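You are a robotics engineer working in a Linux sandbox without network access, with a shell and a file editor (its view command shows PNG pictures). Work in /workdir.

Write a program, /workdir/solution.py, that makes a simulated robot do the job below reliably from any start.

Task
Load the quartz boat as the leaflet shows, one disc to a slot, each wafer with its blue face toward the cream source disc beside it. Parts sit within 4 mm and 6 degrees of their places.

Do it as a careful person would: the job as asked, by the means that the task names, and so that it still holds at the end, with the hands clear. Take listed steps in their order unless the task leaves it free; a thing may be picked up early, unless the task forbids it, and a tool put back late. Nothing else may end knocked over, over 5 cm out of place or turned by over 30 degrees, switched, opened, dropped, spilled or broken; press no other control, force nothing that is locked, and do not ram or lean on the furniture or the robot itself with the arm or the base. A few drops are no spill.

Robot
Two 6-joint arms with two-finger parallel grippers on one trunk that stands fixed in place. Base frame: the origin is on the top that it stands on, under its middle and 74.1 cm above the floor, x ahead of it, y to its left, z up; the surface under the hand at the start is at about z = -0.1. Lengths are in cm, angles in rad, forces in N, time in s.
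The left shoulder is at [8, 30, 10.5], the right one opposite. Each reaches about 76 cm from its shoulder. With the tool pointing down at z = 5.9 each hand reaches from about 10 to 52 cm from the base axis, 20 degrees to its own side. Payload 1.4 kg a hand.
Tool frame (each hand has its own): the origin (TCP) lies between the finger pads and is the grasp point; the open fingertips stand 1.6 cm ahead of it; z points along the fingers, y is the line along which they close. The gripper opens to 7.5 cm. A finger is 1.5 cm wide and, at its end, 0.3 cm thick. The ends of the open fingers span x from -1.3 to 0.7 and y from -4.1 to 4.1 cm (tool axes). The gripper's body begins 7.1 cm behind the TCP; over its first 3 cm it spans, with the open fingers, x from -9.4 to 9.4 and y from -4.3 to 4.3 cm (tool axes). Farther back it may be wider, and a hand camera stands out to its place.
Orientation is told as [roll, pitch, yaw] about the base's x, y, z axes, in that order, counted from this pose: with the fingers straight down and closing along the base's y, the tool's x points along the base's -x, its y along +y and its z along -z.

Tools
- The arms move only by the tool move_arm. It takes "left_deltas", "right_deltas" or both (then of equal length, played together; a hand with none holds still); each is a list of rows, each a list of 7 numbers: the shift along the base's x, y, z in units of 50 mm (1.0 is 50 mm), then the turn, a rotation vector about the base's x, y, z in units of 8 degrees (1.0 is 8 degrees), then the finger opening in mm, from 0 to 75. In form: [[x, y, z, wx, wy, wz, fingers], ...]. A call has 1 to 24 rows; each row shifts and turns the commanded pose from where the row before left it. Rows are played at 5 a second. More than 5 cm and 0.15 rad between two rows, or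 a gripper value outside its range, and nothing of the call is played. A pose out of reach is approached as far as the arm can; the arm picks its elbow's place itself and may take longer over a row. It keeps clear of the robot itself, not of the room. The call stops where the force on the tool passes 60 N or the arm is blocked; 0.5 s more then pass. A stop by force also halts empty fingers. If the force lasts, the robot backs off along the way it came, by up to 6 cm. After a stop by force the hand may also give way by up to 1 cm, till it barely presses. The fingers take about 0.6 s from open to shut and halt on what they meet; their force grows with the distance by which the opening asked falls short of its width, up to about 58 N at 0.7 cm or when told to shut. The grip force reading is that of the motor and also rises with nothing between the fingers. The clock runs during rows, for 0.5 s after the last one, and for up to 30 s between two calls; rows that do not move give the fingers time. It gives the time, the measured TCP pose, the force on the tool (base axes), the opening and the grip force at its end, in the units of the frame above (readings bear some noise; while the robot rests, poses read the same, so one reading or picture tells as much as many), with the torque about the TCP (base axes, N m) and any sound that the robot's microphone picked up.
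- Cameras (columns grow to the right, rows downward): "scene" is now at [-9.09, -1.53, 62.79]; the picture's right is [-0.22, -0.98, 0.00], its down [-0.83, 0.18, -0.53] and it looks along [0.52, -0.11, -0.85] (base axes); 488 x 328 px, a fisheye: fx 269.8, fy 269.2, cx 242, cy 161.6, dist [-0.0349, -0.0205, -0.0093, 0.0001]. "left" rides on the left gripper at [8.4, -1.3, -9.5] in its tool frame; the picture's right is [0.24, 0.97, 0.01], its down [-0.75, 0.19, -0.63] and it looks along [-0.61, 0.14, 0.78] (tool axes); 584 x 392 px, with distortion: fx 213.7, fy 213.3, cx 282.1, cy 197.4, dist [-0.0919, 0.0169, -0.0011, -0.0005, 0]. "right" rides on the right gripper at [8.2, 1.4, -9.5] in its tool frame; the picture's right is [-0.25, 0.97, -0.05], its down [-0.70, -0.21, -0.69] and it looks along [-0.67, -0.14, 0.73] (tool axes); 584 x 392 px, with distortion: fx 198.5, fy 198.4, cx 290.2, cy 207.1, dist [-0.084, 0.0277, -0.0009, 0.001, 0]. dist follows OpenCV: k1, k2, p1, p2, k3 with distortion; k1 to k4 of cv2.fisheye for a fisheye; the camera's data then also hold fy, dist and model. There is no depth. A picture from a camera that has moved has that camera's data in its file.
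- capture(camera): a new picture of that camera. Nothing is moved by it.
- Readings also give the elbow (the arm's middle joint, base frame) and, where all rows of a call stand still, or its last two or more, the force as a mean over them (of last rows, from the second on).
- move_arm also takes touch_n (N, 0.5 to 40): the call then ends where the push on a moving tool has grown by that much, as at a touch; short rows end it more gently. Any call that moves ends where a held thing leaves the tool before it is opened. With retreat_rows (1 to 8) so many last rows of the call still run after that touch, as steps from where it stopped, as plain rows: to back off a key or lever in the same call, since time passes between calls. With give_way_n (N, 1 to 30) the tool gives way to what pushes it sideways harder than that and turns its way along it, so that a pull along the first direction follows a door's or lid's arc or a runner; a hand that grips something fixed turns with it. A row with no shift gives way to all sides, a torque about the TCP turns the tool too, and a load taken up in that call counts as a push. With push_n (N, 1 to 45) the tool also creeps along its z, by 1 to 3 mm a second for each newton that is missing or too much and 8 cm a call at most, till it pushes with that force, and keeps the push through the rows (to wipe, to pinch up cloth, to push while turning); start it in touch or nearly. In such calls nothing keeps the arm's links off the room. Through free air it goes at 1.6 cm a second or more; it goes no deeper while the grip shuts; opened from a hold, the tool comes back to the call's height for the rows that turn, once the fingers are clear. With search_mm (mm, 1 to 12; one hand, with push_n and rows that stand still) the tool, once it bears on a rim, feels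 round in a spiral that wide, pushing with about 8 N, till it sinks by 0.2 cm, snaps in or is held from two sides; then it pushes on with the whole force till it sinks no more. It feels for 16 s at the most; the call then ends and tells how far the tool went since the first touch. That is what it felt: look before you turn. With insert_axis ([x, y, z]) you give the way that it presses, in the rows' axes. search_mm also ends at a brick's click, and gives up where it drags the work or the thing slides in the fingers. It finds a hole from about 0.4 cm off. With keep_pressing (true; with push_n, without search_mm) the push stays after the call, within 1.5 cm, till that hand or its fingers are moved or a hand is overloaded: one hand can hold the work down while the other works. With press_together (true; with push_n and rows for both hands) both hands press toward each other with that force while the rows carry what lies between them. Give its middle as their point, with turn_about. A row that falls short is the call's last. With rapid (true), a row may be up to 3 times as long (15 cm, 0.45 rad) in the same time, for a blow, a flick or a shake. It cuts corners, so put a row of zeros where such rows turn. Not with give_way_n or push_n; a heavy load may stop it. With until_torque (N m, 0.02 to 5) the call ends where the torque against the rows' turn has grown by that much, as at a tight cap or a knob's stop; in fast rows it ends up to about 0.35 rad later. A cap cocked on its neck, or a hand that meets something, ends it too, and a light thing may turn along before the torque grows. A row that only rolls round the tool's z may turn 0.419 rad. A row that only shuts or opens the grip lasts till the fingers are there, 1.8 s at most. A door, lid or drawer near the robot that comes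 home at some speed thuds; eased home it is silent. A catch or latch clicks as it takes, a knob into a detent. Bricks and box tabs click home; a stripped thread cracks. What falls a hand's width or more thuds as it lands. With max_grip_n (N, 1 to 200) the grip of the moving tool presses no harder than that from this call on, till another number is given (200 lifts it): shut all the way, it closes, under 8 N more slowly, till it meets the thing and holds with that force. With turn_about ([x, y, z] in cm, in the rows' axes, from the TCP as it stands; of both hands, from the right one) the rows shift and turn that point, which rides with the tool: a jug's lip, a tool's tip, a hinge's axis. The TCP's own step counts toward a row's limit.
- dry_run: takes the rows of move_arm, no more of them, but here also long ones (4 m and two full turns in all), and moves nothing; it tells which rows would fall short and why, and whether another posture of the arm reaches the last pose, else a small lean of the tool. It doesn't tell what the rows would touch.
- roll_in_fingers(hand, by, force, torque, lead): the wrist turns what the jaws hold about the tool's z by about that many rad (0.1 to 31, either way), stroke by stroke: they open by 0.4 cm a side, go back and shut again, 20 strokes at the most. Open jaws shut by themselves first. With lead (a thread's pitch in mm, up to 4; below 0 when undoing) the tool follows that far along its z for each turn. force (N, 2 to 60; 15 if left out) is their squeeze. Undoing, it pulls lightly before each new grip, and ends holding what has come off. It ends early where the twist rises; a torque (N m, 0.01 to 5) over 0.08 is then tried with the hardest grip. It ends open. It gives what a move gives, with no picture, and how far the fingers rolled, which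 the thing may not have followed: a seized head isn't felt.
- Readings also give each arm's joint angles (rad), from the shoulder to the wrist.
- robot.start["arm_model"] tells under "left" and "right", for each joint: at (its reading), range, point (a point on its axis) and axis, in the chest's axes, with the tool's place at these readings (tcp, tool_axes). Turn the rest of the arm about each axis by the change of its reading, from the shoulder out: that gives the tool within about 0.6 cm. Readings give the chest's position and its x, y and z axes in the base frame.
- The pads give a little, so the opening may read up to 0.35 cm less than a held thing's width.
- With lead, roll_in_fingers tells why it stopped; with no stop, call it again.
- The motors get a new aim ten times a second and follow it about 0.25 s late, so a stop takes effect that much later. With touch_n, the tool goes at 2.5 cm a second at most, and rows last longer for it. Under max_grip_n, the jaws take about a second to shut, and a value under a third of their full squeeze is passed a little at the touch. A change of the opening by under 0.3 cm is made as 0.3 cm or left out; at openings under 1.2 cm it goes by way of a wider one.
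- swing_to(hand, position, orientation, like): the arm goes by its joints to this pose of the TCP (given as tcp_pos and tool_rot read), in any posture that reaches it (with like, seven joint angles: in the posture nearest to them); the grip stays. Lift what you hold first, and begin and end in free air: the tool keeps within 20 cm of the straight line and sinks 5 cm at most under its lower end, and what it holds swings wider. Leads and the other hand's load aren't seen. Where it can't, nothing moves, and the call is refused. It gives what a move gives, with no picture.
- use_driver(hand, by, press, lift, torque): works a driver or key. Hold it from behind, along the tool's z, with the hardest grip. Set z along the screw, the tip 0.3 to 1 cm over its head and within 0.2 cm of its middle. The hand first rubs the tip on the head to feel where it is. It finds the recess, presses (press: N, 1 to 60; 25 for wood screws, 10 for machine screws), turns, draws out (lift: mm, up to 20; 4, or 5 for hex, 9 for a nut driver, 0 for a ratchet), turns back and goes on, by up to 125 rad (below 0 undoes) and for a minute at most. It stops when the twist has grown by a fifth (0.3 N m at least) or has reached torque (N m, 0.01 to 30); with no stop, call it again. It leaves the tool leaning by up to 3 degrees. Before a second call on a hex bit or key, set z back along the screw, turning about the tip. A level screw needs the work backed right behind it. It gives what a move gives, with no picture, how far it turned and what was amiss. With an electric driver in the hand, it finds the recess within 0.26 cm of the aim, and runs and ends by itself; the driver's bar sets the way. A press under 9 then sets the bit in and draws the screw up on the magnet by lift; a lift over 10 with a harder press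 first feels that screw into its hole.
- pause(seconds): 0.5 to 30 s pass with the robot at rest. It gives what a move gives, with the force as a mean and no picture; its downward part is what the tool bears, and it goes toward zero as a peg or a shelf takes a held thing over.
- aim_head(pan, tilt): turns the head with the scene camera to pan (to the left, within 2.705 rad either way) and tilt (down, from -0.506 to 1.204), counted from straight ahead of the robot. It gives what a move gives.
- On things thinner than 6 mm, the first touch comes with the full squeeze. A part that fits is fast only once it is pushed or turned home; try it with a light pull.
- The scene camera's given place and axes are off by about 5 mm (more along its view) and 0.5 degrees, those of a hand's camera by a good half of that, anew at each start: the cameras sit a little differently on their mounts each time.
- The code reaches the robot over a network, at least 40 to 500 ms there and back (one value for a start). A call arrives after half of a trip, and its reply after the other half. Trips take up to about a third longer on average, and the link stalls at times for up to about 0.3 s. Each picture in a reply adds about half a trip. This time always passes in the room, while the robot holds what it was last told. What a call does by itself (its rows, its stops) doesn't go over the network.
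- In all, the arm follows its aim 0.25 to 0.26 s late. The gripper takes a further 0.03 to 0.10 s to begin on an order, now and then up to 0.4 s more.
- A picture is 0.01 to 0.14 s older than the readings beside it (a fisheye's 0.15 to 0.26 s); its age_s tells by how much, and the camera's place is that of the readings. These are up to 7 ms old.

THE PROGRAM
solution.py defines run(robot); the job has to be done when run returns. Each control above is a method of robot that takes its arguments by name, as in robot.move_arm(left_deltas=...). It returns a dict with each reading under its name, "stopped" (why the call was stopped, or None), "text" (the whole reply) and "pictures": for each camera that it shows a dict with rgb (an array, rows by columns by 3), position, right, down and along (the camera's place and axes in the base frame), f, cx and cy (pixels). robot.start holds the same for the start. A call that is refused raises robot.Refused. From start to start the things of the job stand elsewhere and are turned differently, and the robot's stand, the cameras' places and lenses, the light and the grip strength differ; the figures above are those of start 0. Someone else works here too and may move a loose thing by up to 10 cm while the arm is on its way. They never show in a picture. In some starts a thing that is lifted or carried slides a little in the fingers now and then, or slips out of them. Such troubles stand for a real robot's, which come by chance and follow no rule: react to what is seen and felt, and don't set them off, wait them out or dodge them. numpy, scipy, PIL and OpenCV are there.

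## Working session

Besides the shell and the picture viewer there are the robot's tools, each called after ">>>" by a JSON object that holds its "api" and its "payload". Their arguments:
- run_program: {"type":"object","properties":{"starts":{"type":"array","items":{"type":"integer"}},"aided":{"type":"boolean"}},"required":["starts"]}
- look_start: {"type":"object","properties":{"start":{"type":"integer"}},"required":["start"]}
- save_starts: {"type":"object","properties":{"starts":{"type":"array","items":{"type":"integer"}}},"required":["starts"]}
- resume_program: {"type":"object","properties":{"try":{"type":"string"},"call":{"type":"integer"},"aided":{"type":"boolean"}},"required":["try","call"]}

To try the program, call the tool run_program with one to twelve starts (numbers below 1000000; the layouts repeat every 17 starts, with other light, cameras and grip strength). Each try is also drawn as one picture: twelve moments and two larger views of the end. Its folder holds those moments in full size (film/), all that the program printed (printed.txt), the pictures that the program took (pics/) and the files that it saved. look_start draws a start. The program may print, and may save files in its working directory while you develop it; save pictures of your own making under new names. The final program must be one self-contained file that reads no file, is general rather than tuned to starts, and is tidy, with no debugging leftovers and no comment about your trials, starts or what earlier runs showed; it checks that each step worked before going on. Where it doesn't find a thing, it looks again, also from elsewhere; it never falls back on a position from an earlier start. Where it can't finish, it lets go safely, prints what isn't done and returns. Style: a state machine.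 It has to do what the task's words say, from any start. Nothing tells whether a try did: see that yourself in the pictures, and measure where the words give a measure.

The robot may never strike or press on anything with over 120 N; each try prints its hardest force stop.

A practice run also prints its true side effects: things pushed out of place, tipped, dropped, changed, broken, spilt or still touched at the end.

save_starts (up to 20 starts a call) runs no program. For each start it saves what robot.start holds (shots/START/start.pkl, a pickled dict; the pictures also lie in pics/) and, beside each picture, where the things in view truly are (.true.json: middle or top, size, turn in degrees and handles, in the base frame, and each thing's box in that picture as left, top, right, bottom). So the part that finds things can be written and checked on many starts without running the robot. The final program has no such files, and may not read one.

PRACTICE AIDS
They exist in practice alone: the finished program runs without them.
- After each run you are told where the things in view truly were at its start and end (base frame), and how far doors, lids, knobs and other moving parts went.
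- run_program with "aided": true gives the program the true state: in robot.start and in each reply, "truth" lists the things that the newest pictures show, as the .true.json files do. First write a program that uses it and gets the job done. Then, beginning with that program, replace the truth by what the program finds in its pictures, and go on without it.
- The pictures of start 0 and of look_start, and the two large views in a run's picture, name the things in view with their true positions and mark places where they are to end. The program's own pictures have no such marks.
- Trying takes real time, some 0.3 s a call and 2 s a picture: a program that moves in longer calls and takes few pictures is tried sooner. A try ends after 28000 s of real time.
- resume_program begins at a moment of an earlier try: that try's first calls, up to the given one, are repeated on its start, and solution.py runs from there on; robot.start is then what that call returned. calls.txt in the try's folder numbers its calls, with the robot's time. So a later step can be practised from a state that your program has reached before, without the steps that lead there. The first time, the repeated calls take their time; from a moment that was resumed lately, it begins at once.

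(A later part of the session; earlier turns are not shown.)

```bash
cd /workdir && wc -l src/*.py dev/* && cat src/a_head.py src/b_things.py
```

```text
   136 src/a_head.py
   176 src/b_things.py
   122 src/c_view.py
   145 src/d_fit.py
   205 src/e_hand.py
   152 src/f_bench.py
   163 src/g_plan.py
   235 src/h_job.py
    27 dev/ba.py
     1 dev/build.sh
    27 dev/cal.py
     4 dev/ed.py
    49 dev/finger.py
    14 dev/fit5.py
   133 dev/geo.py
     9 dev/held.py
     2 dev/l.sh
    36 dev/lib.py
    33 dev/mock.py
     1 dev/mock_extra.py
    49 dev/reach.py
    18 dev/refit.py
    11 dev/show.py
    61 dev/survey.py
     9 dev/t_cas.py
    23 dev/t_ekf.py
    22 dev/t_plan.py
    10 dev/t_rect.py
    15 dev/t_scene.py
    57 dev/wrap.py
     5 dev/x_scene.py
  1950 total
"""Load the quartz diffusion boat as its leaflet shows.

Lengths are in cm and angles in rad; poses are 4 x 4 matrices. A rack (the boat
or a cassette) has its origin at the centre of the disc in its middle, x along
its rods and z up. A disc has x along its normal (out of a wafer's blue face)
and z toward a wafer's flat.
"""
import copy
import enum
import itertools
from dataclasses import dataclass

import cv2
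import numpy as np
from scipy.optimize import linear_sum_assignment
from scipy.spatial.transform import Rotation

SOURCE, WAFER, BAFFLE = "source disc", "wafer", "baffle"
LEAFLET_SLOTS = (BAFFLE, WAFER, SOURCE, WAFER, WAFER, SOURCE, WAFER, WAFER, SOURCE, WAFER, BAFFLE)
LEAFLET_STEPS = (SOURCE, WAFER, BAFFLE)

# Nominal sizes of discs and racks; all of them share one scale, which is measured.
RADIUS = 5.0
FLAT = 4.73
THICKNESS = {SOURCE: 0.22, WAFER: 0.1, BAFFLE: 0.3}
PITCH = 2.2
ROD = 0.6
RODS = np.array([[-4.91, -1.96], [-2.215, -4.72], [2.215, -4.72], [4.91, -1.96]])
STRUT = 0.428
OVERHANG = 1.5
FOOT = 6.41
PLATE = 0.8

# Handling: how far inside the rim the TCP goes, the squeeze in N, and finger openings in mm.
BITE = 0.45
GRIP_FORCE = 25.0
NARROW, ROOMY, WIDE = 12.0, 26.0, 75.0

# Shares of white, black and blue in a rough drawing.
BARE, WHITE, BLACK, DIM, BLUE = (0, 0, 0), (1, 0, 0), (0, 1, 0), (0, 0.5, 0), (0, 0.7, 1)

EX, EY, EZ = np.eye(3)
TOOL_DOWN = np.diag([-1.0, 1.0, -1.0])


class Trouble(Exception):
    """A step did not come out as it should."""


# ---------------------------------------------------------------- geometry

def pose(rotation=None, shift=(0.0, 0.0, 0.0)):
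    shift = np.asarray(shift, float)
    rotation = np.eye(3) if rotation is None else rotation
    out = np.zeros(np.broadcast_shapes(rotation.shape[:-2], shift.shape[:-1]) + (4, 4))
    out[..., :3, :3], out[..., :3, 3], out[..., 3, 3] = rotation, shift, 1.0
    return out


def turn(vector):
    return cv2.Rodrigues(np.array(vector, float))[0]


def twist(step):
    """Pose of a rotation vector followed by a shift."""
    return pose(turn(step[:3]), step[3:6])


def untwist(frame):
    return np.r_[Rotation.from_matrix(frame[:3, :3]).as_rotvec(), frame[:3, 3]]


def invert(frame):
    return np.linalg.inv(frame)


def carry(frame, points):
    points = np.asarray(points, float)
    shift = frame[..., :3, 3] if points.ndim == 1 else frame[..., None, :3, 3]
    return points @ np.swapaxes(frame[..., :3, :3], -1, -2) + shift


def shifted(frame, shift):
    return pose(shift=shift) @ frame


def norm(vectors):
    return np.sqrt(dot(vectors, vectors))


def dot(a, b):
    return np.einsum("...i,...i->...", a, b)


def unit(vectors):
    return vectors / (norm(vectors)[..., None] + 1e-12)


def between(start, end, reach=3.0, sweep=0.12):
    """Poses on the straight way from start (left out) to end."""
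    spin = Rotation.from_matrix(end[:3, :3] @ start[:3, :3].T).as_rotvec()
    shift = end[:3, 3] - start[:3, 3]
    count = int(max(1, np.ceil(norm(shift) / reach), np.ceil(norm(spin) / sweep)))
    return [pose(turn(spin * t) @ start[:3, :3], start[:3, 3] + shift * t)
            for t in np.arange(1, count + 1) / count]


def hinge(axis, angle, shift=(0.0, 0.0, 0.0)):
    """Poses turned by the given angles about axis 0, 1 or 2."""
    angle = np.asarray(angle, float)
    rotation = np.zeros(angle.shape + (3, 3))
    i, j = (axis + 1) % 3, (axis + 2) % 3
    rotation[..., axis, axis] = 1.0
    rotation[..., i, i] = rotation[..., j, j] = np.cos(angle)
    rotation[..., j, i], rotation[..., i, j] = np.sin(angle), -np.sin(angle)
    return pose(rotation, shift)


def box_distance(*excess):
    """Signed distance to a box, from how far a point lies beyond each pair of faces."""
    return np.sqrt(sum(np.maximum(part, 0.0) ** 2 for part in excess)) + np.minimum(np.max(excess, 0), 0.0)


def ball_gap(first, second):
    """Least gap between two sets of balls, each given as centres and radii."""
    (a, a_radii), (b, b_radii) = first, second
    squares = dot(a, a)[..., None] + dot(b, b)[..., None, :] - 2 * a @ np.swapaxes(b, -1, -2)
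    return (np.sqrt(np.maximum(squares, 0.0)) - a_radii[:, None] - b_radii).min((-2, -1))


def ring(radius, count):
    """Points on a circle about the x axis."""
    angle = np.arange(count) * 2 * np.pi / count
    return radius * np.stack([0 * angle, np.sin(angle), np.cos(angle)], -1)


# ---------------------------------------------------------------- the things

# A mark is a spot on an outline: a step down in the thing's tone, such a step that shade may reverse,
# a step of any colour, or the notch of a groove.
EDGE, SHADED, CHANGE, NOTCH = range(4)
MARK = np.dtype([("point", float, 3), ("normal", float, 3), ("along", float, 3), ("kind", int), ("slot", int)])
BRIGHT, BLUISH = np.full(3, 1 / 3), np.array([-0.8, 0.0, 0.8])


def make_marks(points, normals, along, kind, slot=-1):
    marks = np.zeros(len(points), MARK)
    for name, values in zip(MARK.names, (points, normals, along, kind, slot)):
        marks[name] = values
    return marks


def plane_depth(eye, points, planes):
    """How far from eye the sight lines through points meet discs that are centred on the x axis."""
    sight = unit(points - eye)[:, None]
    depth = (planes - eye[0]) / (sight[..., 0] + 1e-9)
    met = (depth > 0) & (norm(eye[1:] + depth[..., None] * sight[..., 1:]) < RADIUS)
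    return np.where(met, depth, np.inf).min(1, initial=np.inf)


@dataclass(eq=False)
class Disc:
    """A disc; facing, spin and lean tell how it stands in its slot."""
    kind: str
    facing: int = 1
    spin: float = 0.0
    lean: float = 0.0
    tone = BRIGHT

    def stance(self):
        return hinge(0, self.spin) @ hinge(2, 0.0 if self.facing > 0 else np.pi)

    def radius(self, angle):
        """Distance from the centre to the rim, at an angle from the disc's z."""
        flat = FLAT if self.kind == WAFER else RADIUS
        return np.minimum(RADIUS, flat / np.maximum(np.cos(angle), 0.1))

    def marks(self, eye, spacing=0.014):
        """Marks along the rim's outline, evenly spaced as seen from eye, and some where rim and face meet."""
        radial = ring(1.0, 720)
        radius = self.radius(np.arccos(radial[:, 2]))[:, None]
        points, normals = radial * radius, np.where(radius < RADIUS, EZ, radial)
        arcs = norm(np.diff(unit(points - eye), axis=0))
        chosen = np.unique(np.cumsum(arcs + 0.3 * arcs.mean()) // spacing, return_index=True)[1]
        points, normals = points[chosen], normals[chosen]
        face = EX * np.sign(eye[0]) * THICKNESS[self.kind] / 2
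        marks = make_marks(points + face, normals, np.cross(normals, EX), CHANGE)
        near = dot(normals, eye - points) > 0
        inner = marks[near][::3]
        marks["point"][near] -= 2 * face
        return np.concatenate([marks, inner])


class Rack:
    """Four grooved rods between two end frames, and the discs that stand in them."""

    def __init__(self, name, kinds, tone=BRIGHT, stand=0.0):
        self.name, self.tone, self.stand = name, tone, stand
        self.discs = [kind and Disc(kind) for kind in kinds]
        self.slot_x = (np.arange(len(kinds)) - (len(kinds) - 1) / 2) * PITCH
        self.end = end = self.slot_x[-1] + OVERHANG
        rods = [(-end, *rod, end, *rod, ROD) for rod in RODS]
        struts = [(x, *a, x, *b, STRUT) for x in (-end, end) for a, b in zip(RODS, RODS[1:])]
        feet = [(x, -4.3, 0.55 - FOOT, x, 4.3, 0.55 - FOOT, 0.7) for x in (0.3 - end, end - 0.3)]
        self.bars = np.array(rods + struts + feet)
        self.spots = np.array(
            [(x + side, *rod, *EX, ROD, EDGE) for x in self.slot_x for side in (-0.75, 0.75) for rod in RODS]
            + [(x, *rod, *EX, ROD - 0.09, NOTCH) for x in self.slot_x for rod in RODS]
            + [(*(bar[:3] + t * (bar[3:6] - bar[:3])), *unit(bar[3:6] - bar[:3]), STRUT, EDGE)
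               for bar in np.array(struts) for t in (0.3, 0.43, 0.57, 0.7)])

    def filled(self):
        return [slot for slot, disc in enumerate(self.discs) if disc]

    def seat(self, slot, disc):
        """Pose of a disc that stands in a slot, leaning about its foot."""
        foot = EZ * RODS[1, 1]
        return hinge(1, disc.lean, EX * self.slot_x[slot] + foot) @ pose(shift=-foot) @ disc.stance()

    def marks(self, eye):
        rims = [self.rim_marks(eye, slot, self.discs[slot]) for slot in self.filled()]
        return np.concatenate([self.bar_marks(eye), *rims])

    def bar_marks(self, eye):
        """Marks where sight lines graze the bars, with nothing of the rack behind them."""
        spots, side = np.vstack([self.spots] * 2), np.repeat([1.0, -1.0], len(self.spots))[:, None]
        centre, along, radius = spots[:, :3], spots[:, 3:6], spots[:, 6:7]
        sight = eye - centre
        sight -= along * dot(sight, along)[:, None]
        graze = np.minimum(radius / norm(sight)[:, None], 0.99)
        normals = unit(sight) * graze + np.cross(along, unit(sight)) * side * np.sqrt(1 - graze ** 2)
        points = centre + normals * radius
        free = np.isinf(self.bar_depth(eye, points + 0.15 * normals))
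        free &= np.isinf(self.bar_depth(eye, points + 0.3 * normals))
        behind = self.disc_depth(eye, points, slack=0.4)
        taken = np.isin(centre[:, 0], self.slot_x[self.filled()]) & (dot(normals, centre) < 0)
        free &= np.where(spots[:, 7] == NOTCH, np.isinf(behind) & ~taken, behind > norm(points - eye))
        shaded = (spots[:, 7] == EDGE) & (normals[:, 2] < -0.3)
        return make_marks(points, normals, along, np.where(shaded, SHADED, spots[:, 7]))[free]

    def rim_marks(self, eye, slot, disc):
        """Marks on the part of a standing disc's rim that is in sight."""
        seat = self.seat(slot, disc)
        own = disc.marks(carry(invert(seat), eye), 0.035)
        marks = make_marks(carry(seat, own["point"]), own["normal"] @ seat[:3, :3].T,
                           own["along"] @ seat[:3, :3].T, own["kind"], slot)
        return marks[self.in_sight(eye, marks["point"], slot)]

    def in_sight(self, eye, points, slot):
        """Which points on the disc in a slot are hidden neither by bars nor by other discs."""
        return np.minimum(self.bar_depth(eye, points), self.disc_depth(eye, points, slot)) > norm(points - eye)

    def bar_depth(self, eye, points):
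        """How far from eye the sight line through each point meets a bar."""
        sight = unit(points - eye)[:, None]
        start, span = self.bars[:, :3] - eye, self.bars[:, 3:6] - self.bars[:, :3]
        start_off, span_off = (v - sight * dot(sight, v)[..., None] for v in (start, span))
        share = np.clip(-dot(start_off, span_off) / (dot(span_off, span_off) + 1e-9), 0, 1)[..., None]
        met = norm(start_off + share * span_off) < self.bars[:, 6]
        return np.where(met, dot(start + share * span, sight) - self.bars[:, 6], np.inf).min(1)

    def disc_depth(self, eye, points, skip=None, slack=0.25):
        """How far from eye the sight line through each point meets a standing disc."""
        return plane_depth(eye, points, np.array([self.slot_x[slot] + side * slack for slot in self.filled()
                                                  if slot != skip for side in (-1, 0, 1)]))

    def strokes(self, eye):
        """Corners, tint and line width of a rough drawing, from back to front."""
        tint = BLUE if self.tone is BLUISH else WHITE
        if self.stand:
            yield [(x * (self.end + 2.2), y * 6.6, -FOOT) for x, y in ((1, 1), (1, -1), (-1, -1), (-1, 1))], BLACK, 0
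        for bar in self.bars:
            yield bar[:6].reshape(2, 3), tint, 1.6 * bar[6]
        for slot in sorted(self.filled(), key=lambda slot: -abs(self.slot_x[slot] - eye[0])):
            yield ring(RADIUS, 16) + EX * self.slot_x[slot], DIM if self.discs[slot].kind == SOURCE else BLACK, 0
        yield self.bars[3 if eye[1] > 0 else 0, :6].reshape(2, 3), tint, 2 * ROD


class Leaflet:
    """The board behind the boat: x runs along its foot, and it leans back toward y."""
    name, stand, end, height, slope = "leaflet", -FOOT, 21.5, 28.0, 0.36

    def strokes(self, eye):
        yield [(x * (self.end + 2), y, 0) for x, y in ((1, -4), (1, 5), (-1, 5), (-1, -4))], BARE, 0
        yield [(x * self.end, z * self.slope, z) for x, z in ((1, 0), (1, 4), (-1, 4), (-1, 0))], WHITE, 0


class Fingers:
    """The two fingers at an opening, in the tool's frame."""
    tone = -BRIGHT
    # Corners of one finger's cross sections from the tip back, y counted from its pad.
    SECTIONS = np.array([[(-0.65, 0.01, 1.42), (0.57, 0.01, 1.42), (0.57, 0.28, 1.42), (-0.65, 0.23, 1.42)],
                         [(-2.87, 0.08, -1.21), (0.54, 0.08, -1.21), (0.54, 0.75, -1.21), (-2.87, 0.4, -1.21)],
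                         [(-6.38, 0.33, -5.02), (0.56, 0.33, -5.02), (0.56, 2.33, -5.02), (-6.38, 2.1, -5.02)]])

    def __init__(self, width):
        self.sections = np.array([(self.SECTIONS + EY * width / 2) * (1, side, 1) for side in (1, -1)])

    def pieces(self):
        return [finger[i:i + 2].reshape(-1, 3) for finger in self.sections for i in (0, 1)]

    def marks(self, eye):
        front, back = self.sections[:, :-1], self.sections[:, 1:]
        middle = (front + back) / 2
        outward = middle - middle.mean(2, keepdims=True)
        normals = unit(np.cross(back - front, middle - eye))
        normals *= np.sign(dot(normals, outward))[..., None]
        outermost = (dot(normals[:, :, :, None], middle[:, :, None] - middle[:, :, :, None]) < 1e-6).all(-1)
        return np.concatenate([make_marks((front + t * (back - front))[outermost], normals[outermost],
                                          unit(back - front)[outermost], EDGE) for t in np.linspace(0.1, 0.8, 8)])
```

```bash
cd /workdir && cat src/c_view.py src/d_fit.py
```

```text
# ---------------------------------------------------------------- pictures

class View:
    """A picture with its camera's model."""

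    def __init__(self, picture):
        self.picture = picture
        self.frame = pose(np.array([picture["right"], picture["down"], picture["along"]]).T, picture["position"])
        self.colour = cv2.GaussianBlur(np.asarray(picture["rgb"], np.float32), (0, 0), 0.55)
        # A step between neighbouring pixels has to be larger than this to be more than noise.
        self.grain = 1.5 + 2 * np.percentile(norm(np.diff(self.colour, axis=0)), 40) / np.sqrt(3)
        self.size = np.array(self.colour.shape[1::-1])
        self.hidden = np.zeros(self.colour.shape[:2], np.float32)

    def project(self, points):
        """Pixels of points in the camera's frame; those beyond the lens's field land far outside."""
        lens, k = self.picture, np.r_[self.picture.get("dist", ()), np.zeros(5)].tolist()
        depth = np.maximum(points[..., 2], 1e-2)
        x, y = points[..., 0] / depth, points[..., 1] / depth
        square = x * x + y * y + 1e-12
        if lens.get("model") == "fisheye":
            angle = np.arctan(np.sqrt(square))
            gain = angle * np.polyval([*k[3::-1], 1], angle ** 2) / np.sqrt(square)
            u, v = x * gain, y * gain
        else:
            square = np.minimum(square, 3.0)
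            gain = 1 + square * (k[0] + square * (k[1] + square * k[4]))
            gain += np.clip(2 * (k[2] * y + k[3] * x), -0.1, 0.1)
            u, v = x * gain + k[3] * square, y * gain + k[2] * square
        pixels = np.stack([u * lens["f"] + lens["cx"], v * lens.get("fy", lens["f"]) + lens["cy"]], -1)
        return np.clip(pixels, -5000, 5000)

    @staticmethod
    def sample(image, pixels, mode=cv2.INTER_LINEAR):
        grid = pixels.reshape(len(pixels), int(np.prod(pixels.shape[1:-1])), 2).astype(np.float32)
        values = cv2.remap(image, grid, None, mode, borderMode=cv2.BORDER_REPLICATE) if grid.size else np.zeros(0)
        return values.reshape(pixels.shape[:-1] + image.shape[2:])

    def shows(self, pixels):
        inside = ((pixels > 3) & (pixels < self.size - 4)).all(-1)
        return inside & (self.sample(self.hidden, pixels) < 0.5)

    def without(self, bodies, border):
        """This view less the parts that the hulls of these sets of points cover."""
        rest = copy.copy(self)
        rest.hidden = self.hidden.copy()
        for points in bodies:
            if points[:, 2].min() > 0:
                hull = cv2.convexHull(np.round(self.project(points)).astype(np.int32))
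                cv2.fillConvexPoly(rest.hidden, hull, 1.0)
                cv2.polylines(rest.hidden, [hull], True, 1.0, 2 * border + 1)
        return rest


class TableMap:
    """The scene pictures laid onto the table, as how white, black and blue each spot is against it."""
    CELL = 0.5
    CORNER = np.array([-15.0, -90.0])
    SHAPE = (210, 360)

    def __init__(self, views, table, scale):
        self.table, self.scale = table, scale
        self.eye = np.mean([view.frame[:3, 3] for view in views], 0)
        self.height = table + 3.5
        self.cells = np.moveaxis(np.indices(self.SHAPE), 0, -1) * self.CELL + self.CORNER
        points = np.dstack([self.cells, np.full(self.SHAPE, self.height)])
        colour, merit = np.zeros(self.SHAPE + (3,), np.float32), np.zeros(self.SHAPE)
        for view in views:
            local = carry(invert(view.frame), points)
            pixels = view.project(local)
            central = unit(local)[..., 2] * view.shows(pixels)
            better = central > np.maximum(merit, 0.6)
            colour[better], merit[better] = view.sample(view.colour, pixels)[better], central[better]
        middle = (merit > 0) & (abs(self.cells - (25, 0)) < (20, 35)).all(-1)
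        if not middle.any():
            raise Trouble("the table is not in view")
        ratio = np.log((colour + 12) / (np.median(colour[middle], 0) + 12))
        bright = ratio.mean(2)
        white = np.clip(0.6 * np.percentile(bright[merit > 0], 90), 0.12, 0.35)
        shares = np.dstack([bright / white - 0.25, -bright / 0.5 - 0.25, ratio[..., 2] - ratio[..., 0] - 0.2])
        self.image = (np.clip(shares, 0, 1) * (merit > 0)[..., None]).astype(np.float32)

    def sketch(self, thing, place, yaw):
        """How the thing would look at a place, and the patch that it would cover."""
        half = int((thing.end + 9) / self.CELL)
        frame = hinge(2, yaw, (*place, self.table + self.scale * (FOOT + thing.stand)))
        image = np.zeros((2 * half + 1, 2 * half + 1, 4), np.float32)
        for points, tint, width in thing.strokes(carry(invert(frame), self.eye)):
            sight = carry(frame, np.array(points) * self.scale) - self.eye
            flat = (self.eye + sight * (self.height - self.eye[2]) / sight[:, 2:])[:, :2]
            corners = np.round(((flat - place) / self.CELL + half)[:, ::-1] * 16).astype(np.int32)
            if width:
                cv2.polylines(image, [corners], False, (*tint, 1.0), max(1, int(width / self.CELL)), shift=4)
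            else:
                cv2.fillConvexPoly(image, corners, (*tint, 1.0), shift=4)
        return cv2.GaussianBlur(image[..., :3], (0, 0), 0.7), image[..., 3].copy()

    def match(self, thing, place, yaw, reach):
        """Likeness, x, y and yaw of the thing's best match within reach of a place."""
        sketch, patch = self.sketch(thing, place, yaw)
        patch, steps = cv2.dilate(patch, np.ones((9, 9))), int(reach / self.CELL)
        offsets = np.arange(-steps - len(patch) // 2, steps + len(patch) // 2 + 1)
        cells = np.stack(np.meshgrid(offsets, offsets), -1) + ((place - self.CORNER) / self.CELL)[::-1]
        parts = [2 * cv2.matchTemplate(seen, drawn, cv2.TM_CCORR)
                 / (cv2.matchTemplate(seen ** 2, patch, cv2.TM_CCORR) + (drawn ** 2).sum())
                 for seen, drawn in zip(cv2.split(View.sample(self.image, cells)), cv2.split(sketch)) if drawn.any()]
        likeness = np.prod(np.maximum(parts, 0), 0) ** (1 / len(parts))
        best = np.unravel_index(likeness.argmax(), likeness.shape)
        return float(likeness[best]), *(place + (np.array(best) - steps) * self.CELL), yaw

    def find(self, thing, places, yaws):
        """Likeness, x, y and yaw of the thing's best match around these places."""
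        found = sorted(self.match(thing, np.array(place), yaw, 14) for place in places for yaw in yaws)
        return max(self.match(thing, np.array([x, y]), yaw + change, 2.5)
                   for _, x, y, yaw in found[-8:] for change in np.radians(np.arange(-6, 7, 2)))

    def erase(self, thing, place, yaw):
        """Take a thing that is accounted for off the map."""
        patch = cv2.dilate(self.sketch(thing, place, yaw)[1], np.ones((3, 3)))
        self.image *= 1 - View.sample(patch, ((self.cells - place) / self.CELL + len(patch) // 2)[..., ::-1])[..., None]


class Fit:
    """A shape's outline fitted to a picture, from a guess of its pose in the camera and that guess's spread."""

    def __init__(self, view, shape, guess, spread):
        self.view, self.shape, self.guess, self.prior = view, shape, guess, np.linalg.inv(spread)
        self.frame, self.spread = guess, spread
        self.leans = np.zeros(len(getattr(shape, "discs", ())))
        self.count, self.support = 0, 0.0

    def visible(self, frame):
        marks = self.shape.marks(invert(frame)[:3, 3])
        return marks[self.view.shows(self.view.project(carry(frame, marks["point"])))]

    def search(self, dice):
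        """Promising poses within the spread, found by breeding the best of many."""
        marks = self.visible(self.guess)
        marks = marks[marks["kind"] != NOTCH]
        if len(marks) < 10:
            return []
        marks = marks[dice.permutation(len(marks))[:160]]
        pixels, across, _ = bearings(self.view, self.guess, marks)
        root = np.linalg.cholesky(self.spread)

        def place(draws):
            steps = draws @ root.T
            frames = self.guess @ pose(Rotation.from_rotvec(steps[:, :3]).as_matrix(), steps[:, 3:])
            return frames, self.view.project(carry(frames, marks["point"]).astype(np.float32))

        def merit(draws, slopes):
            fall = self.view.sample(slopes, place(draws)[1])
            toned, plain = dot(fall[..., :2], across), abs(dot(fall[..., 2:], across))
            answer = np.choose(marks["kind"], [toned, np.maximum(toned, 0.5 * plain), 0.6 * plain])
            return answer.mean(1) - 0.002 * dot(draws, draws)

        stray = np.sqrt(np.mean(dot(place(dice.normal(size=(40, 6)))[1] - pixels, across) ** 2))
        crowd = int(np.clip(40 * stray ** 2, 200, 6000))
        draws = np.vstack([np.zeros(6), 1.3 * dice.normal(size=(3 * crowd, 6))])
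        for blur in (2.0, 2.0, 1.6, 1.3, 1.0, 1.0):
            slopes = slope_maps(self.view, self.shape.tone, min(blur, max(stray / 2, 0.8)))
            merits = np.concatenate([merit(part, slopes) for part in np.array_split(draws, len(draws) // 1000 + 1)])
            best = draws[np.argsort(-merits)[:crowd // 20]]
            draws = np.repeat(best, 20, 0)
            draws = np.vstack([best, draws + dice.normal(size=draws.shape) * min(0.5, 1.3 * blur / stray)])
        frames, spots = place(best)
        chosen = []
        for i in range(len(best)):
            if len(chosen) < 3 and all(norm(spots[i] - spots[j]).mean() > 5 for j in chosen):
                chosen.append(i)
        return frames[chosen]

    def refine(self, frame, reaches=(5.0, 4.0, 3.0, 2.0, 1.5)):
        """Draw the outline onto the nearest edges, with standing discs free to lean."""
        prior = np.diag(np.r_[np.zeros(6), np.full(len(self.leans), np.radians(1.0) ** -2), 0.3 ** -2])
        prior[:6, :6] = self.prior
        state = np.r_[untwist(invert(self.guess) @ frame), 0 * self.leans, 0.0]
        for reach in reaches:
            frame = self.guess @ twist(state[:6])
            marks = self.visible(frame)
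            if len(marks) < 10:
                return self
            levers = (marks["slot"][:, None] == np.arange(len(self.leans))) * (marks["point"][:, 2:] - RODS[1, 1])
            marks["point"][:, 0] += levers @ state[6:-1]
            pixels, across, _ = bearings(self.view, frame, marks)
            gaps, strength = trace(self.view, frame, marks, self.shape.tone, reach)
            pull = np.stack([dot(self.view.project(carry(frame, marks["point"] + 1e-3 * axis)) - pixels, across)
                             for axis in np.eye(3)], -1) / 1e-3
            slopes = np.c_[np.cross(marks["point"], pull), pull, levers * pull[:, :1], marks["kind"] == EDGE]
            trust = np.minimum(strength / (3 * self.view.grain), 1) * np.where(marks["slot"] < 0, 0.5, 0.9) ** -2
            misses = gaps
            for _ in range(6):
                weighted = slopes.T * trust / (1 + (misses / (0.3 * reach)) ** 2) ** 1.5
                information = weighted @ slopes + prior
                step = np.linalg.solve(information, weighted @ gaps - prior @ state)
                misses = gaps - slopes @ step
            state += step
        self.frame, self.leans = self.guess @ twist(state[:6]), state[6:-1]
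        self.spread = np.linalg.inv(information)[:6, :6]
        self.marks, self.met = marks, (trust > 0) & (abs(misses) < 0.7)
        self.count, self.support = int(self.met.sum()), self.met[marks["kind"] != NOTCH].mean()
        return self


def locate(view, shape, guesses, spread):
    """The best fit of a shape near any of the guessed poses."""
    dice = np.random.default_rng(0)
    fits = [Fit(view, shape, guess, spread).refine(frame)
            for guess in guesses for frame in [guess, *Fit(view, shape, guess, spread).search(dice)]]
    return max(fits, key=lambda fit: fit.count * fit.support)


def slope_maps(view, tone, blur):
    """Directions in which the tone and the brightness fall, faded where they hardly do."""
    maps = []
    for weights in (tone, BRIGHT):
        rise = np.dstack(np.gradient(cv2.GaussianBlur(view.colour @ np.float32(weights), (0, 0), blur))[::-1])
        maps.append(-rise / (norm(rise)[..., None] + 8 / blur))
    return np.pad((np.dstack(maps) * (1 - view.hidden[..., None]))[1:-1, 1:-1], ((1, 1), (1, 1), (0, 0)))


def bearings(view, frame, marks):
    """Pixels of marks, the picture's directions across them, and their direction along, per cm."""
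    pixels, ahead, outside = (view.project(carry(frame, marks["point"] + 0.01 * way))
                              for way in (0, marks["along"], marks["normal"]))
    notch = (marks["kind"] == NOTCH)[:, None]
    along, outward = np.where(notch, outside, ahead) - pixels, np.where(notch, ahead, outside) - pixels
    across = unit(along)[:, ::-1] * (1, -1)
    return pixels, across * np.where(dot(across, outward) < 0, -1, 1)[:, None], along / 0.01


def trace(view, frame, marks, tone, reach):
    """How many pixels across each mark its edge lies in the picture, and how strong that edge is."""
    pixels, across, along = bearings(view, frame, marks)
    offsets = np.arange(-reach - 1, reach + 1.1, 0.5)
    width = np.where(marks["kind"] == CHANGE, 0.14, 0.25)[:, None, None] * np.linspace(-1, 1, 5)[:, None]
    grid = (pixels[:, None] + offsets[:, None] * across[:, None])[:, :, None] + (width * along[:, None])[:, None]
    colour = view.sample(view.colour, grid, cv2.INTER_CUBIC).mean(2)
    step = colour[:, :-2] - colour[:, 2:]
    fall, change = step @ tone, norm(step) / np.sqrt(3)
    answer = np.choose(marks["kind"][:, None], [fall, np.maximum(fall, 0.7 * change), change, 0])
    before, middle, after = answer[:, :-2], answer[:, 1:-1], answer[:, 2:]
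    peaks = np.where((middle >= before) & (middle > after) & (middle > view.grain), middle, 0)
    best = np.arange(len(marks)), (peaks ** 0.4 * np.exp(-(offsets[2:-2] / reach) ** 2)).argmax(1)
    gaps = offsets[2:-2][best[1]] + np.clip(0.25 * (after - before)[best]
                                            / np.maximum((2 * middle - before - after)[best], 1e-6), -0.5, 0.5)
    strength, notch = peaks[best], marks["kind"] == NOTCH
    if notch.any():
        spots, strength[notch] = trace_notches(view, frame, marks[notch], tone)
        gaps[notch] = dot(spots - pixels[notch], across[notch])
    return gaps, strength


def trace_notches(view, frame, marks, tone):
    """Pixels and depths of the dips that grooves make in a rod's outline."""
    offsets = np.linspace(-0.8, 0.8, 33)
    line = marks["point"][:, None] + offsets[:, None] * EX
    level = view.sample(view.colour, view.project(carry(frame, line)), cv2.INTER_CUBIC) @ tone
    first, last = level[:, :5].mean(1), level[:, -5:].mean(1)
    dip = np.linspace(first, last, len(offsets), axis=1) - level
    depth = dip.max(1)
    weight = np.maximum(dip - 0.4 * depth[:, None], 1e-9)
    square_on = abs(unit(invert(frame)[:3, 3] - marks["point"])[:, 0]) < 0.6
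    sound = square_on & (depth > 6 + 0.05 * (first + last)) & (abs(first - last) < 0.6 * depth)
    return view.project(carry(frame, marks["point"] + (weight @ offsets / weight.sum(1))[:, None] * EX)), depth * sound
```

```bash
cd /workdir && cat src/e_hand.py
```

```text
# ---------------------------------------------------------------- the robot

class Arm:
    """Kinematics and rough shape of an arm."""
    LOW = np.array([-2.5, -1.536, 0.55, -1.536, -1.35, -2.06])
    HIGH = np.array([2.5, 2.06, 3.05, 1.536, 1.35, 2.06])
    ELBOW_KINK = 0.24
    # Balls (x, y, z, radius) around upper arm, forearm, wrist and hand; fingertips last.
    BALLS = (
        np.array([[0, 0, 0, 5.5], [0, 0, 7, 4], [0, 0, 13, 4], [0, 0, 19, 4], [0, 0, 26.4, 5.5]]),
        np.array([[-5.5, 0, 5, 5], [-3.5, 0, 11, 3.8], [-2, 0, 17, 3.8], [0, 0, 25.2, 4.8]]),
        np.array([[-5.3, 0, 7.4, 4.2], [0, 0, 7.4, 3.8]]),
        np.array([[-4.4, 0, -11.5, 3.6], [8.6, 1.2, -10.2, 2.0], [8.6, -1.2, -10.2, 2.0],
                  [5.5, 0, -10.5, 1.6], [2.5, 0, -10.7, 1.6]]
                 + [[x, y, -7, 2.5] for x in (-1.3, -4.6, -8) for y in (-2.6, 2.6)]
                 + [[-4.5, 0, -4.6, 2.3], [-1.5, 0, -4.2, 2.5], [-1, 0, -1.7, 1.7], [0, 0, 0.4, 1.3]]))
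    RADII = np.vstack(BALLS)[:, 3]
    HAND_BALLS = slice(-len(BALLS[3]), None)

    def __init__(self, base):
        self.base = np.array(base, float)

    def frames(self, joints):
        """Poses of upper arm, forearm, wrist and tool."""
        q = np.moveaxis(joints, -1, 0)
        upper = hinge(2, q[0], self.base) @ hinge(1, q[1], 2.0 * EX)
        fore = upper @ hinge(1, q[2] - self.ELBOW_KINK, 26.4 * EZ)
        wrist = fore @ hinge(1, q[3] + self.ELBOW_KINK, 25.23 * EZ)
        tool = wrist @ hinge(0, -q[4], 7.4 * EZ) @ hinge(2, q[5]) @ pose(shift=(4.4, 0, 16.62))
        return upper, fore, wrist, tool

    def tool(self, joints):
        return self.frames(joints)[3]

    def solve(self, tool):
        """Joint angles for tool poses, and how far they keep from the joints' ends."""
        x, z = tool[..., :3, 0], tool[..., :3, 2]
        wrist = tool[..., :3, 3] - 16.62 * z - 4.4 * x - self.base
        out, spread = unit(wrist * (1, 1, 0)), norm(wrist[..., :2])
        pitch = np.arctan2(dot(z, out), z[..., 2]) % (2 * np.pi)
        far, high = spread - 2.0 - 7.4 * np.sin(pitch), wrist[..., 2] - 7.4 * np.cos(pitch)
        bend = np.arccos(np.clip((far ** 2 + high ** 2 - 26.4 ** 2 - 25.23 ** 2) / (2 * 26.4 * 25.23), -1, 1))
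        shoulder = np.arctan2(far, high) - np.arctan2(25.23 * np.sin(bend), 26.4 + 25.23 * np.cos(bend))
        elbow = bend + self.ELBOW_KINK
        unrolled = out * np.cos(pitch)[..., None] - EZ * np.sin(pitch)[..., None]
        joints = np.stack([np.arctan2(out[..., 1], out[..., 0]), shoulder, elbow, pitch - shoulder - elbow,
                           np.arcsin(np.clip(dot(z, np.cross(EZ, out)), -1, 1)),
                           np.arctan2(dot(np.cross(unrolled, x), z), dot(unrolled, x))], -1)
        margin = np.minimum(joints - self.LOW, self.HIGH - joints).min(-1)
        return joints, np.minimum(margin, (spread - 7.0) / 10)

    def balls(self, joints):
        return np.concatenate([carry(frame, balls[:, :3])
                               for frame, balls in zip(self.frames(joints), self.BALLS)], -2)

    def load(self, joints):
        """Rough torque of gravity on each joint, in N m."""
        upper, fore, wrist, tool = self.frames(joints)
        weights = np.array([0.14, 0.1, 0.08, 0.08])
        centres = np.array([carry(upper, 16 * EZ), carry(fore, 15 * EZ), carry(wrist, 4 * EZ),
                            carry(tool, (-4.4, 0, -8.6))])
        axes = [(f[:3, 3], f[:3, 1]) for f in (upper, fore, wrist)] + [(carry(wrist, 7.4 * EZ), -wrist[:3, 0])]
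        torques = [weights[i:] @ (centres[i:] - point) @ np.cross(axis, EZ) for i, (point, axis) in enumerate(axes)]
        return np.r_[0.0, torques, 0.0]


class Belief:
    """Kalman filter over what the readings do not tell: the arms' errors and the things' places."""

    def __init__(self):
        self.mean, self.cov, self.spans = np.zeros(0), np.zeros((0, 0)), {}

    def __getitem__(self, key):
        return self.mean[self.spans[key]]

    def reset(self, key, mean, sigma):
        if key not in self.spans:
            self.spans[key] = slice(len(self.mean), len(self.mean) + len(sigma))
            self.mean, self.cov = np.pad(self.mean, (0, len(sigma))), np.pad(self.cov, (0, len(sigma)))
        self.loosen(key, sigma, keep=0.0)
        self.mean[self.spans[key]] = mean

    def loosen(self, key, sigma, keep=1.0):
        span, kept = self.spans[key], np.ones(len(self.mean))
        kept[span] = keep
        self.mean *= kept
        self.cov *= np.outer(kept, kept)
        self.cov[span, span] += np.diag(np.square(sigma))

    def expect(self, model, noise):
        """The pose that model() gives, its slopes by the unknowns, and its spread."""
        guess, slopes, step = model(), np.zeros((6, len(self.mean))), 1e-5
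        for i in range(len(self.mean)):
            self.mean[i] += step
            slopes[:, i] = untwist(invert(guess) @ model()) / step
            self.mean[i] -= step
        return guess, slopes, slopes @ self.cov @ slopes.T + np.diag(np.square(noise))

    def learn(self, model, noise, frame, spread):
        """Take in a picture's fit, which has narrowed the expected pose down to this frame and spread."""
        before = self.mean.copy()
        for _ in range(2):
            guess, slopes, expected = self.expect(model, noise)
            gain = np.linalg.solve(expected, slopes @ self.cov).T
            self.mean = before + gain @ (untwist(invert(guess) @ frame) + slopes @ (self.mean - before))
        self.cov -= gain @ (expected - spread) @ gain.T
        self.cov = (self.cov + self.cov.T) / 2


class Hand:
    """An arm with its gripper and camera: what it is told, what it reads and where it truly is."""
    REST = np.array([0.0, -0.8, 2.0, 0.1, 0.0, 0.0])
    PLAY = np.radians([0.16, 0.1, 0.1, 0.14, 0.14, 0.14])

    def __init__(self, robot, belief, name, base):
        self.robot, self.belief, self.name, self.arm = robot, belief, name, Arm(base)
        belief.reset((name, "offset"), 0.0, np.radians([1.8] * 6))
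        belief.reset((name, "sag"), np.radians([0.05, 0.05, 0.35, 0.4]), np.radians([0.05, 0.12, 0.2, 0.2]))
        belief.reset((name, "play"), 0.0, self.PLAY)
        belief.reset((name, "mount"), 0.0, [0.006, 0.006, 0.006, 0.25, 0.25, 0.45])
        self.reading = robot.start
        self.aim, self.opening = self.read_tool(), min(75.0, 10 * self.width())
        self.bracket = invert(self.aim) @ self.look().frame
        self.joints = self.arm.solve(self.aim)[0]
        self.load = self.arm.load(self.joints)
        self.disc = self.grasp = self.hold = None

    def read_tool(self):
        rotation = Rotation.from_euler("xyz", self.reading[self.name + "_tool_rot"]).as_matrix()
        return pose(rotation @ TOOL_DOWN, self.reading[self.name + "_tcp_pos"])

    def width(self):
        return self.reading[self.name + "_width"]

    def look(self):
        return View(self.robot.capture(camera=self.name)["pictures"][self.name])

    def error(self, load):
        """True joint angles less the read ones, without the play."""
        return self.belief[self.name, "offset"] + load * np.r_[0, self.belief[self.name, "sag"], 0]

    def posture(self):
        return self.joints + self.error(self.load) + self.belief[self.name, "play"]

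    def tool(self):
        return self.arm.tool(self.posture())

    def mount(self):
        return self.bracket @ twist(self.belief[self.name, "mount"])

    def camera(self):
        return self.tool() @ self.mount()

    def held(self):
        """Pose of the held disc in the tool's frame."""
        return twist(self.belief[self.name, "grip"]) @ self.hold

    def bodies(self):
        """Sets of points whose hulls cover the arm."""
        sphere = unit(np.array(list(itertools.product((-1, 0, 1), repeat=3))))
        balls = self.arm.balls(self.posture())[:, None] + self.arm.RADII[:, None, None] * sphere
        return [*balls, self.arm.base * (1, 1, 0.4) + 6 * sphere]

    def travel(self, postures, pace=0.1, opening=None):
        """Go through true postures, easing in and out, at about pace rad a row."""
        stops = np.array([self.arm.solve(self.aim)[0]] + [q - self.error(self.arm.load(q)) for q in postures])
        gone = np.r_[0, np.cumsum(abs(np.diff(stops, axis=0)).max(1) + 1e-9)]
        eased = gone[-1] * (1 - np.cos(np.linspace(0, np.pi, int(1.3 * gone[-1] / pace) + 3)[1:])) / 2
        path = np.stack([np.interp(eased, gone, joint) for joint in stops.T], -1)
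        self.play(self.arm.tool(path), opening)

    def nudge(self, goal, reach=0.4, gain=1.0):
        """Move straight from where the tool truly is toward a pose nearby, by reach cm a row."""
        self.play(between(self.aim, self.aim @ twist(gain * untwist(invert(self.tool()) @ goal)), reach, reach / 20))

    def open(self, opening):
        self.play([self.aim], opening)

    def shut(self):
        self.play([self.aim] * 3, 0.0, max_grip_n=GRIP_FORCE)

    def play(self, aims, opening=None, **options):
        self.opening = self.opening if opening is None else opening
        steps = [self.aim]
        for aim in aims:
            steps += between(steps[-1], aim, 4.5, 0.14)
        for first in range(0, len(steps) - 1, 24):
            part = steps[first:first + 25]
            rows = [[*(b - a)[:3, 3] / 5, *np.degrees(untwist(b @ invert(a))[:3]) / 8, self.opening]
                    for a, b in zip(part, part[1:])]
            self.note(self.robot.move_arm(**{self.name + "_deltas": np.array(rows).tolist()}, **options))
            self.aim = part[-1]
            halted = self.reading["stopped"] or next((key for key in self.reading if "out of reach" in key), None)
            if halted:
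                self.aim = self.read_tool()
                raise Trouble(f"the {self.name} arm was halted ({halted})")

    def note(self, reading):
        self.reading = reading
        joints = self.arm.solve(self.read_tool())[0]
        keep = 0.85 * np.exp(-norm(joints - self.joints) / 0.5)
        self.belief.loosen((self.name, "play"), self.PLAY * np.sqrt(1 - keep ** 2), keep)
        self.joints, self.load = joints, self.arm.load(joints)
```

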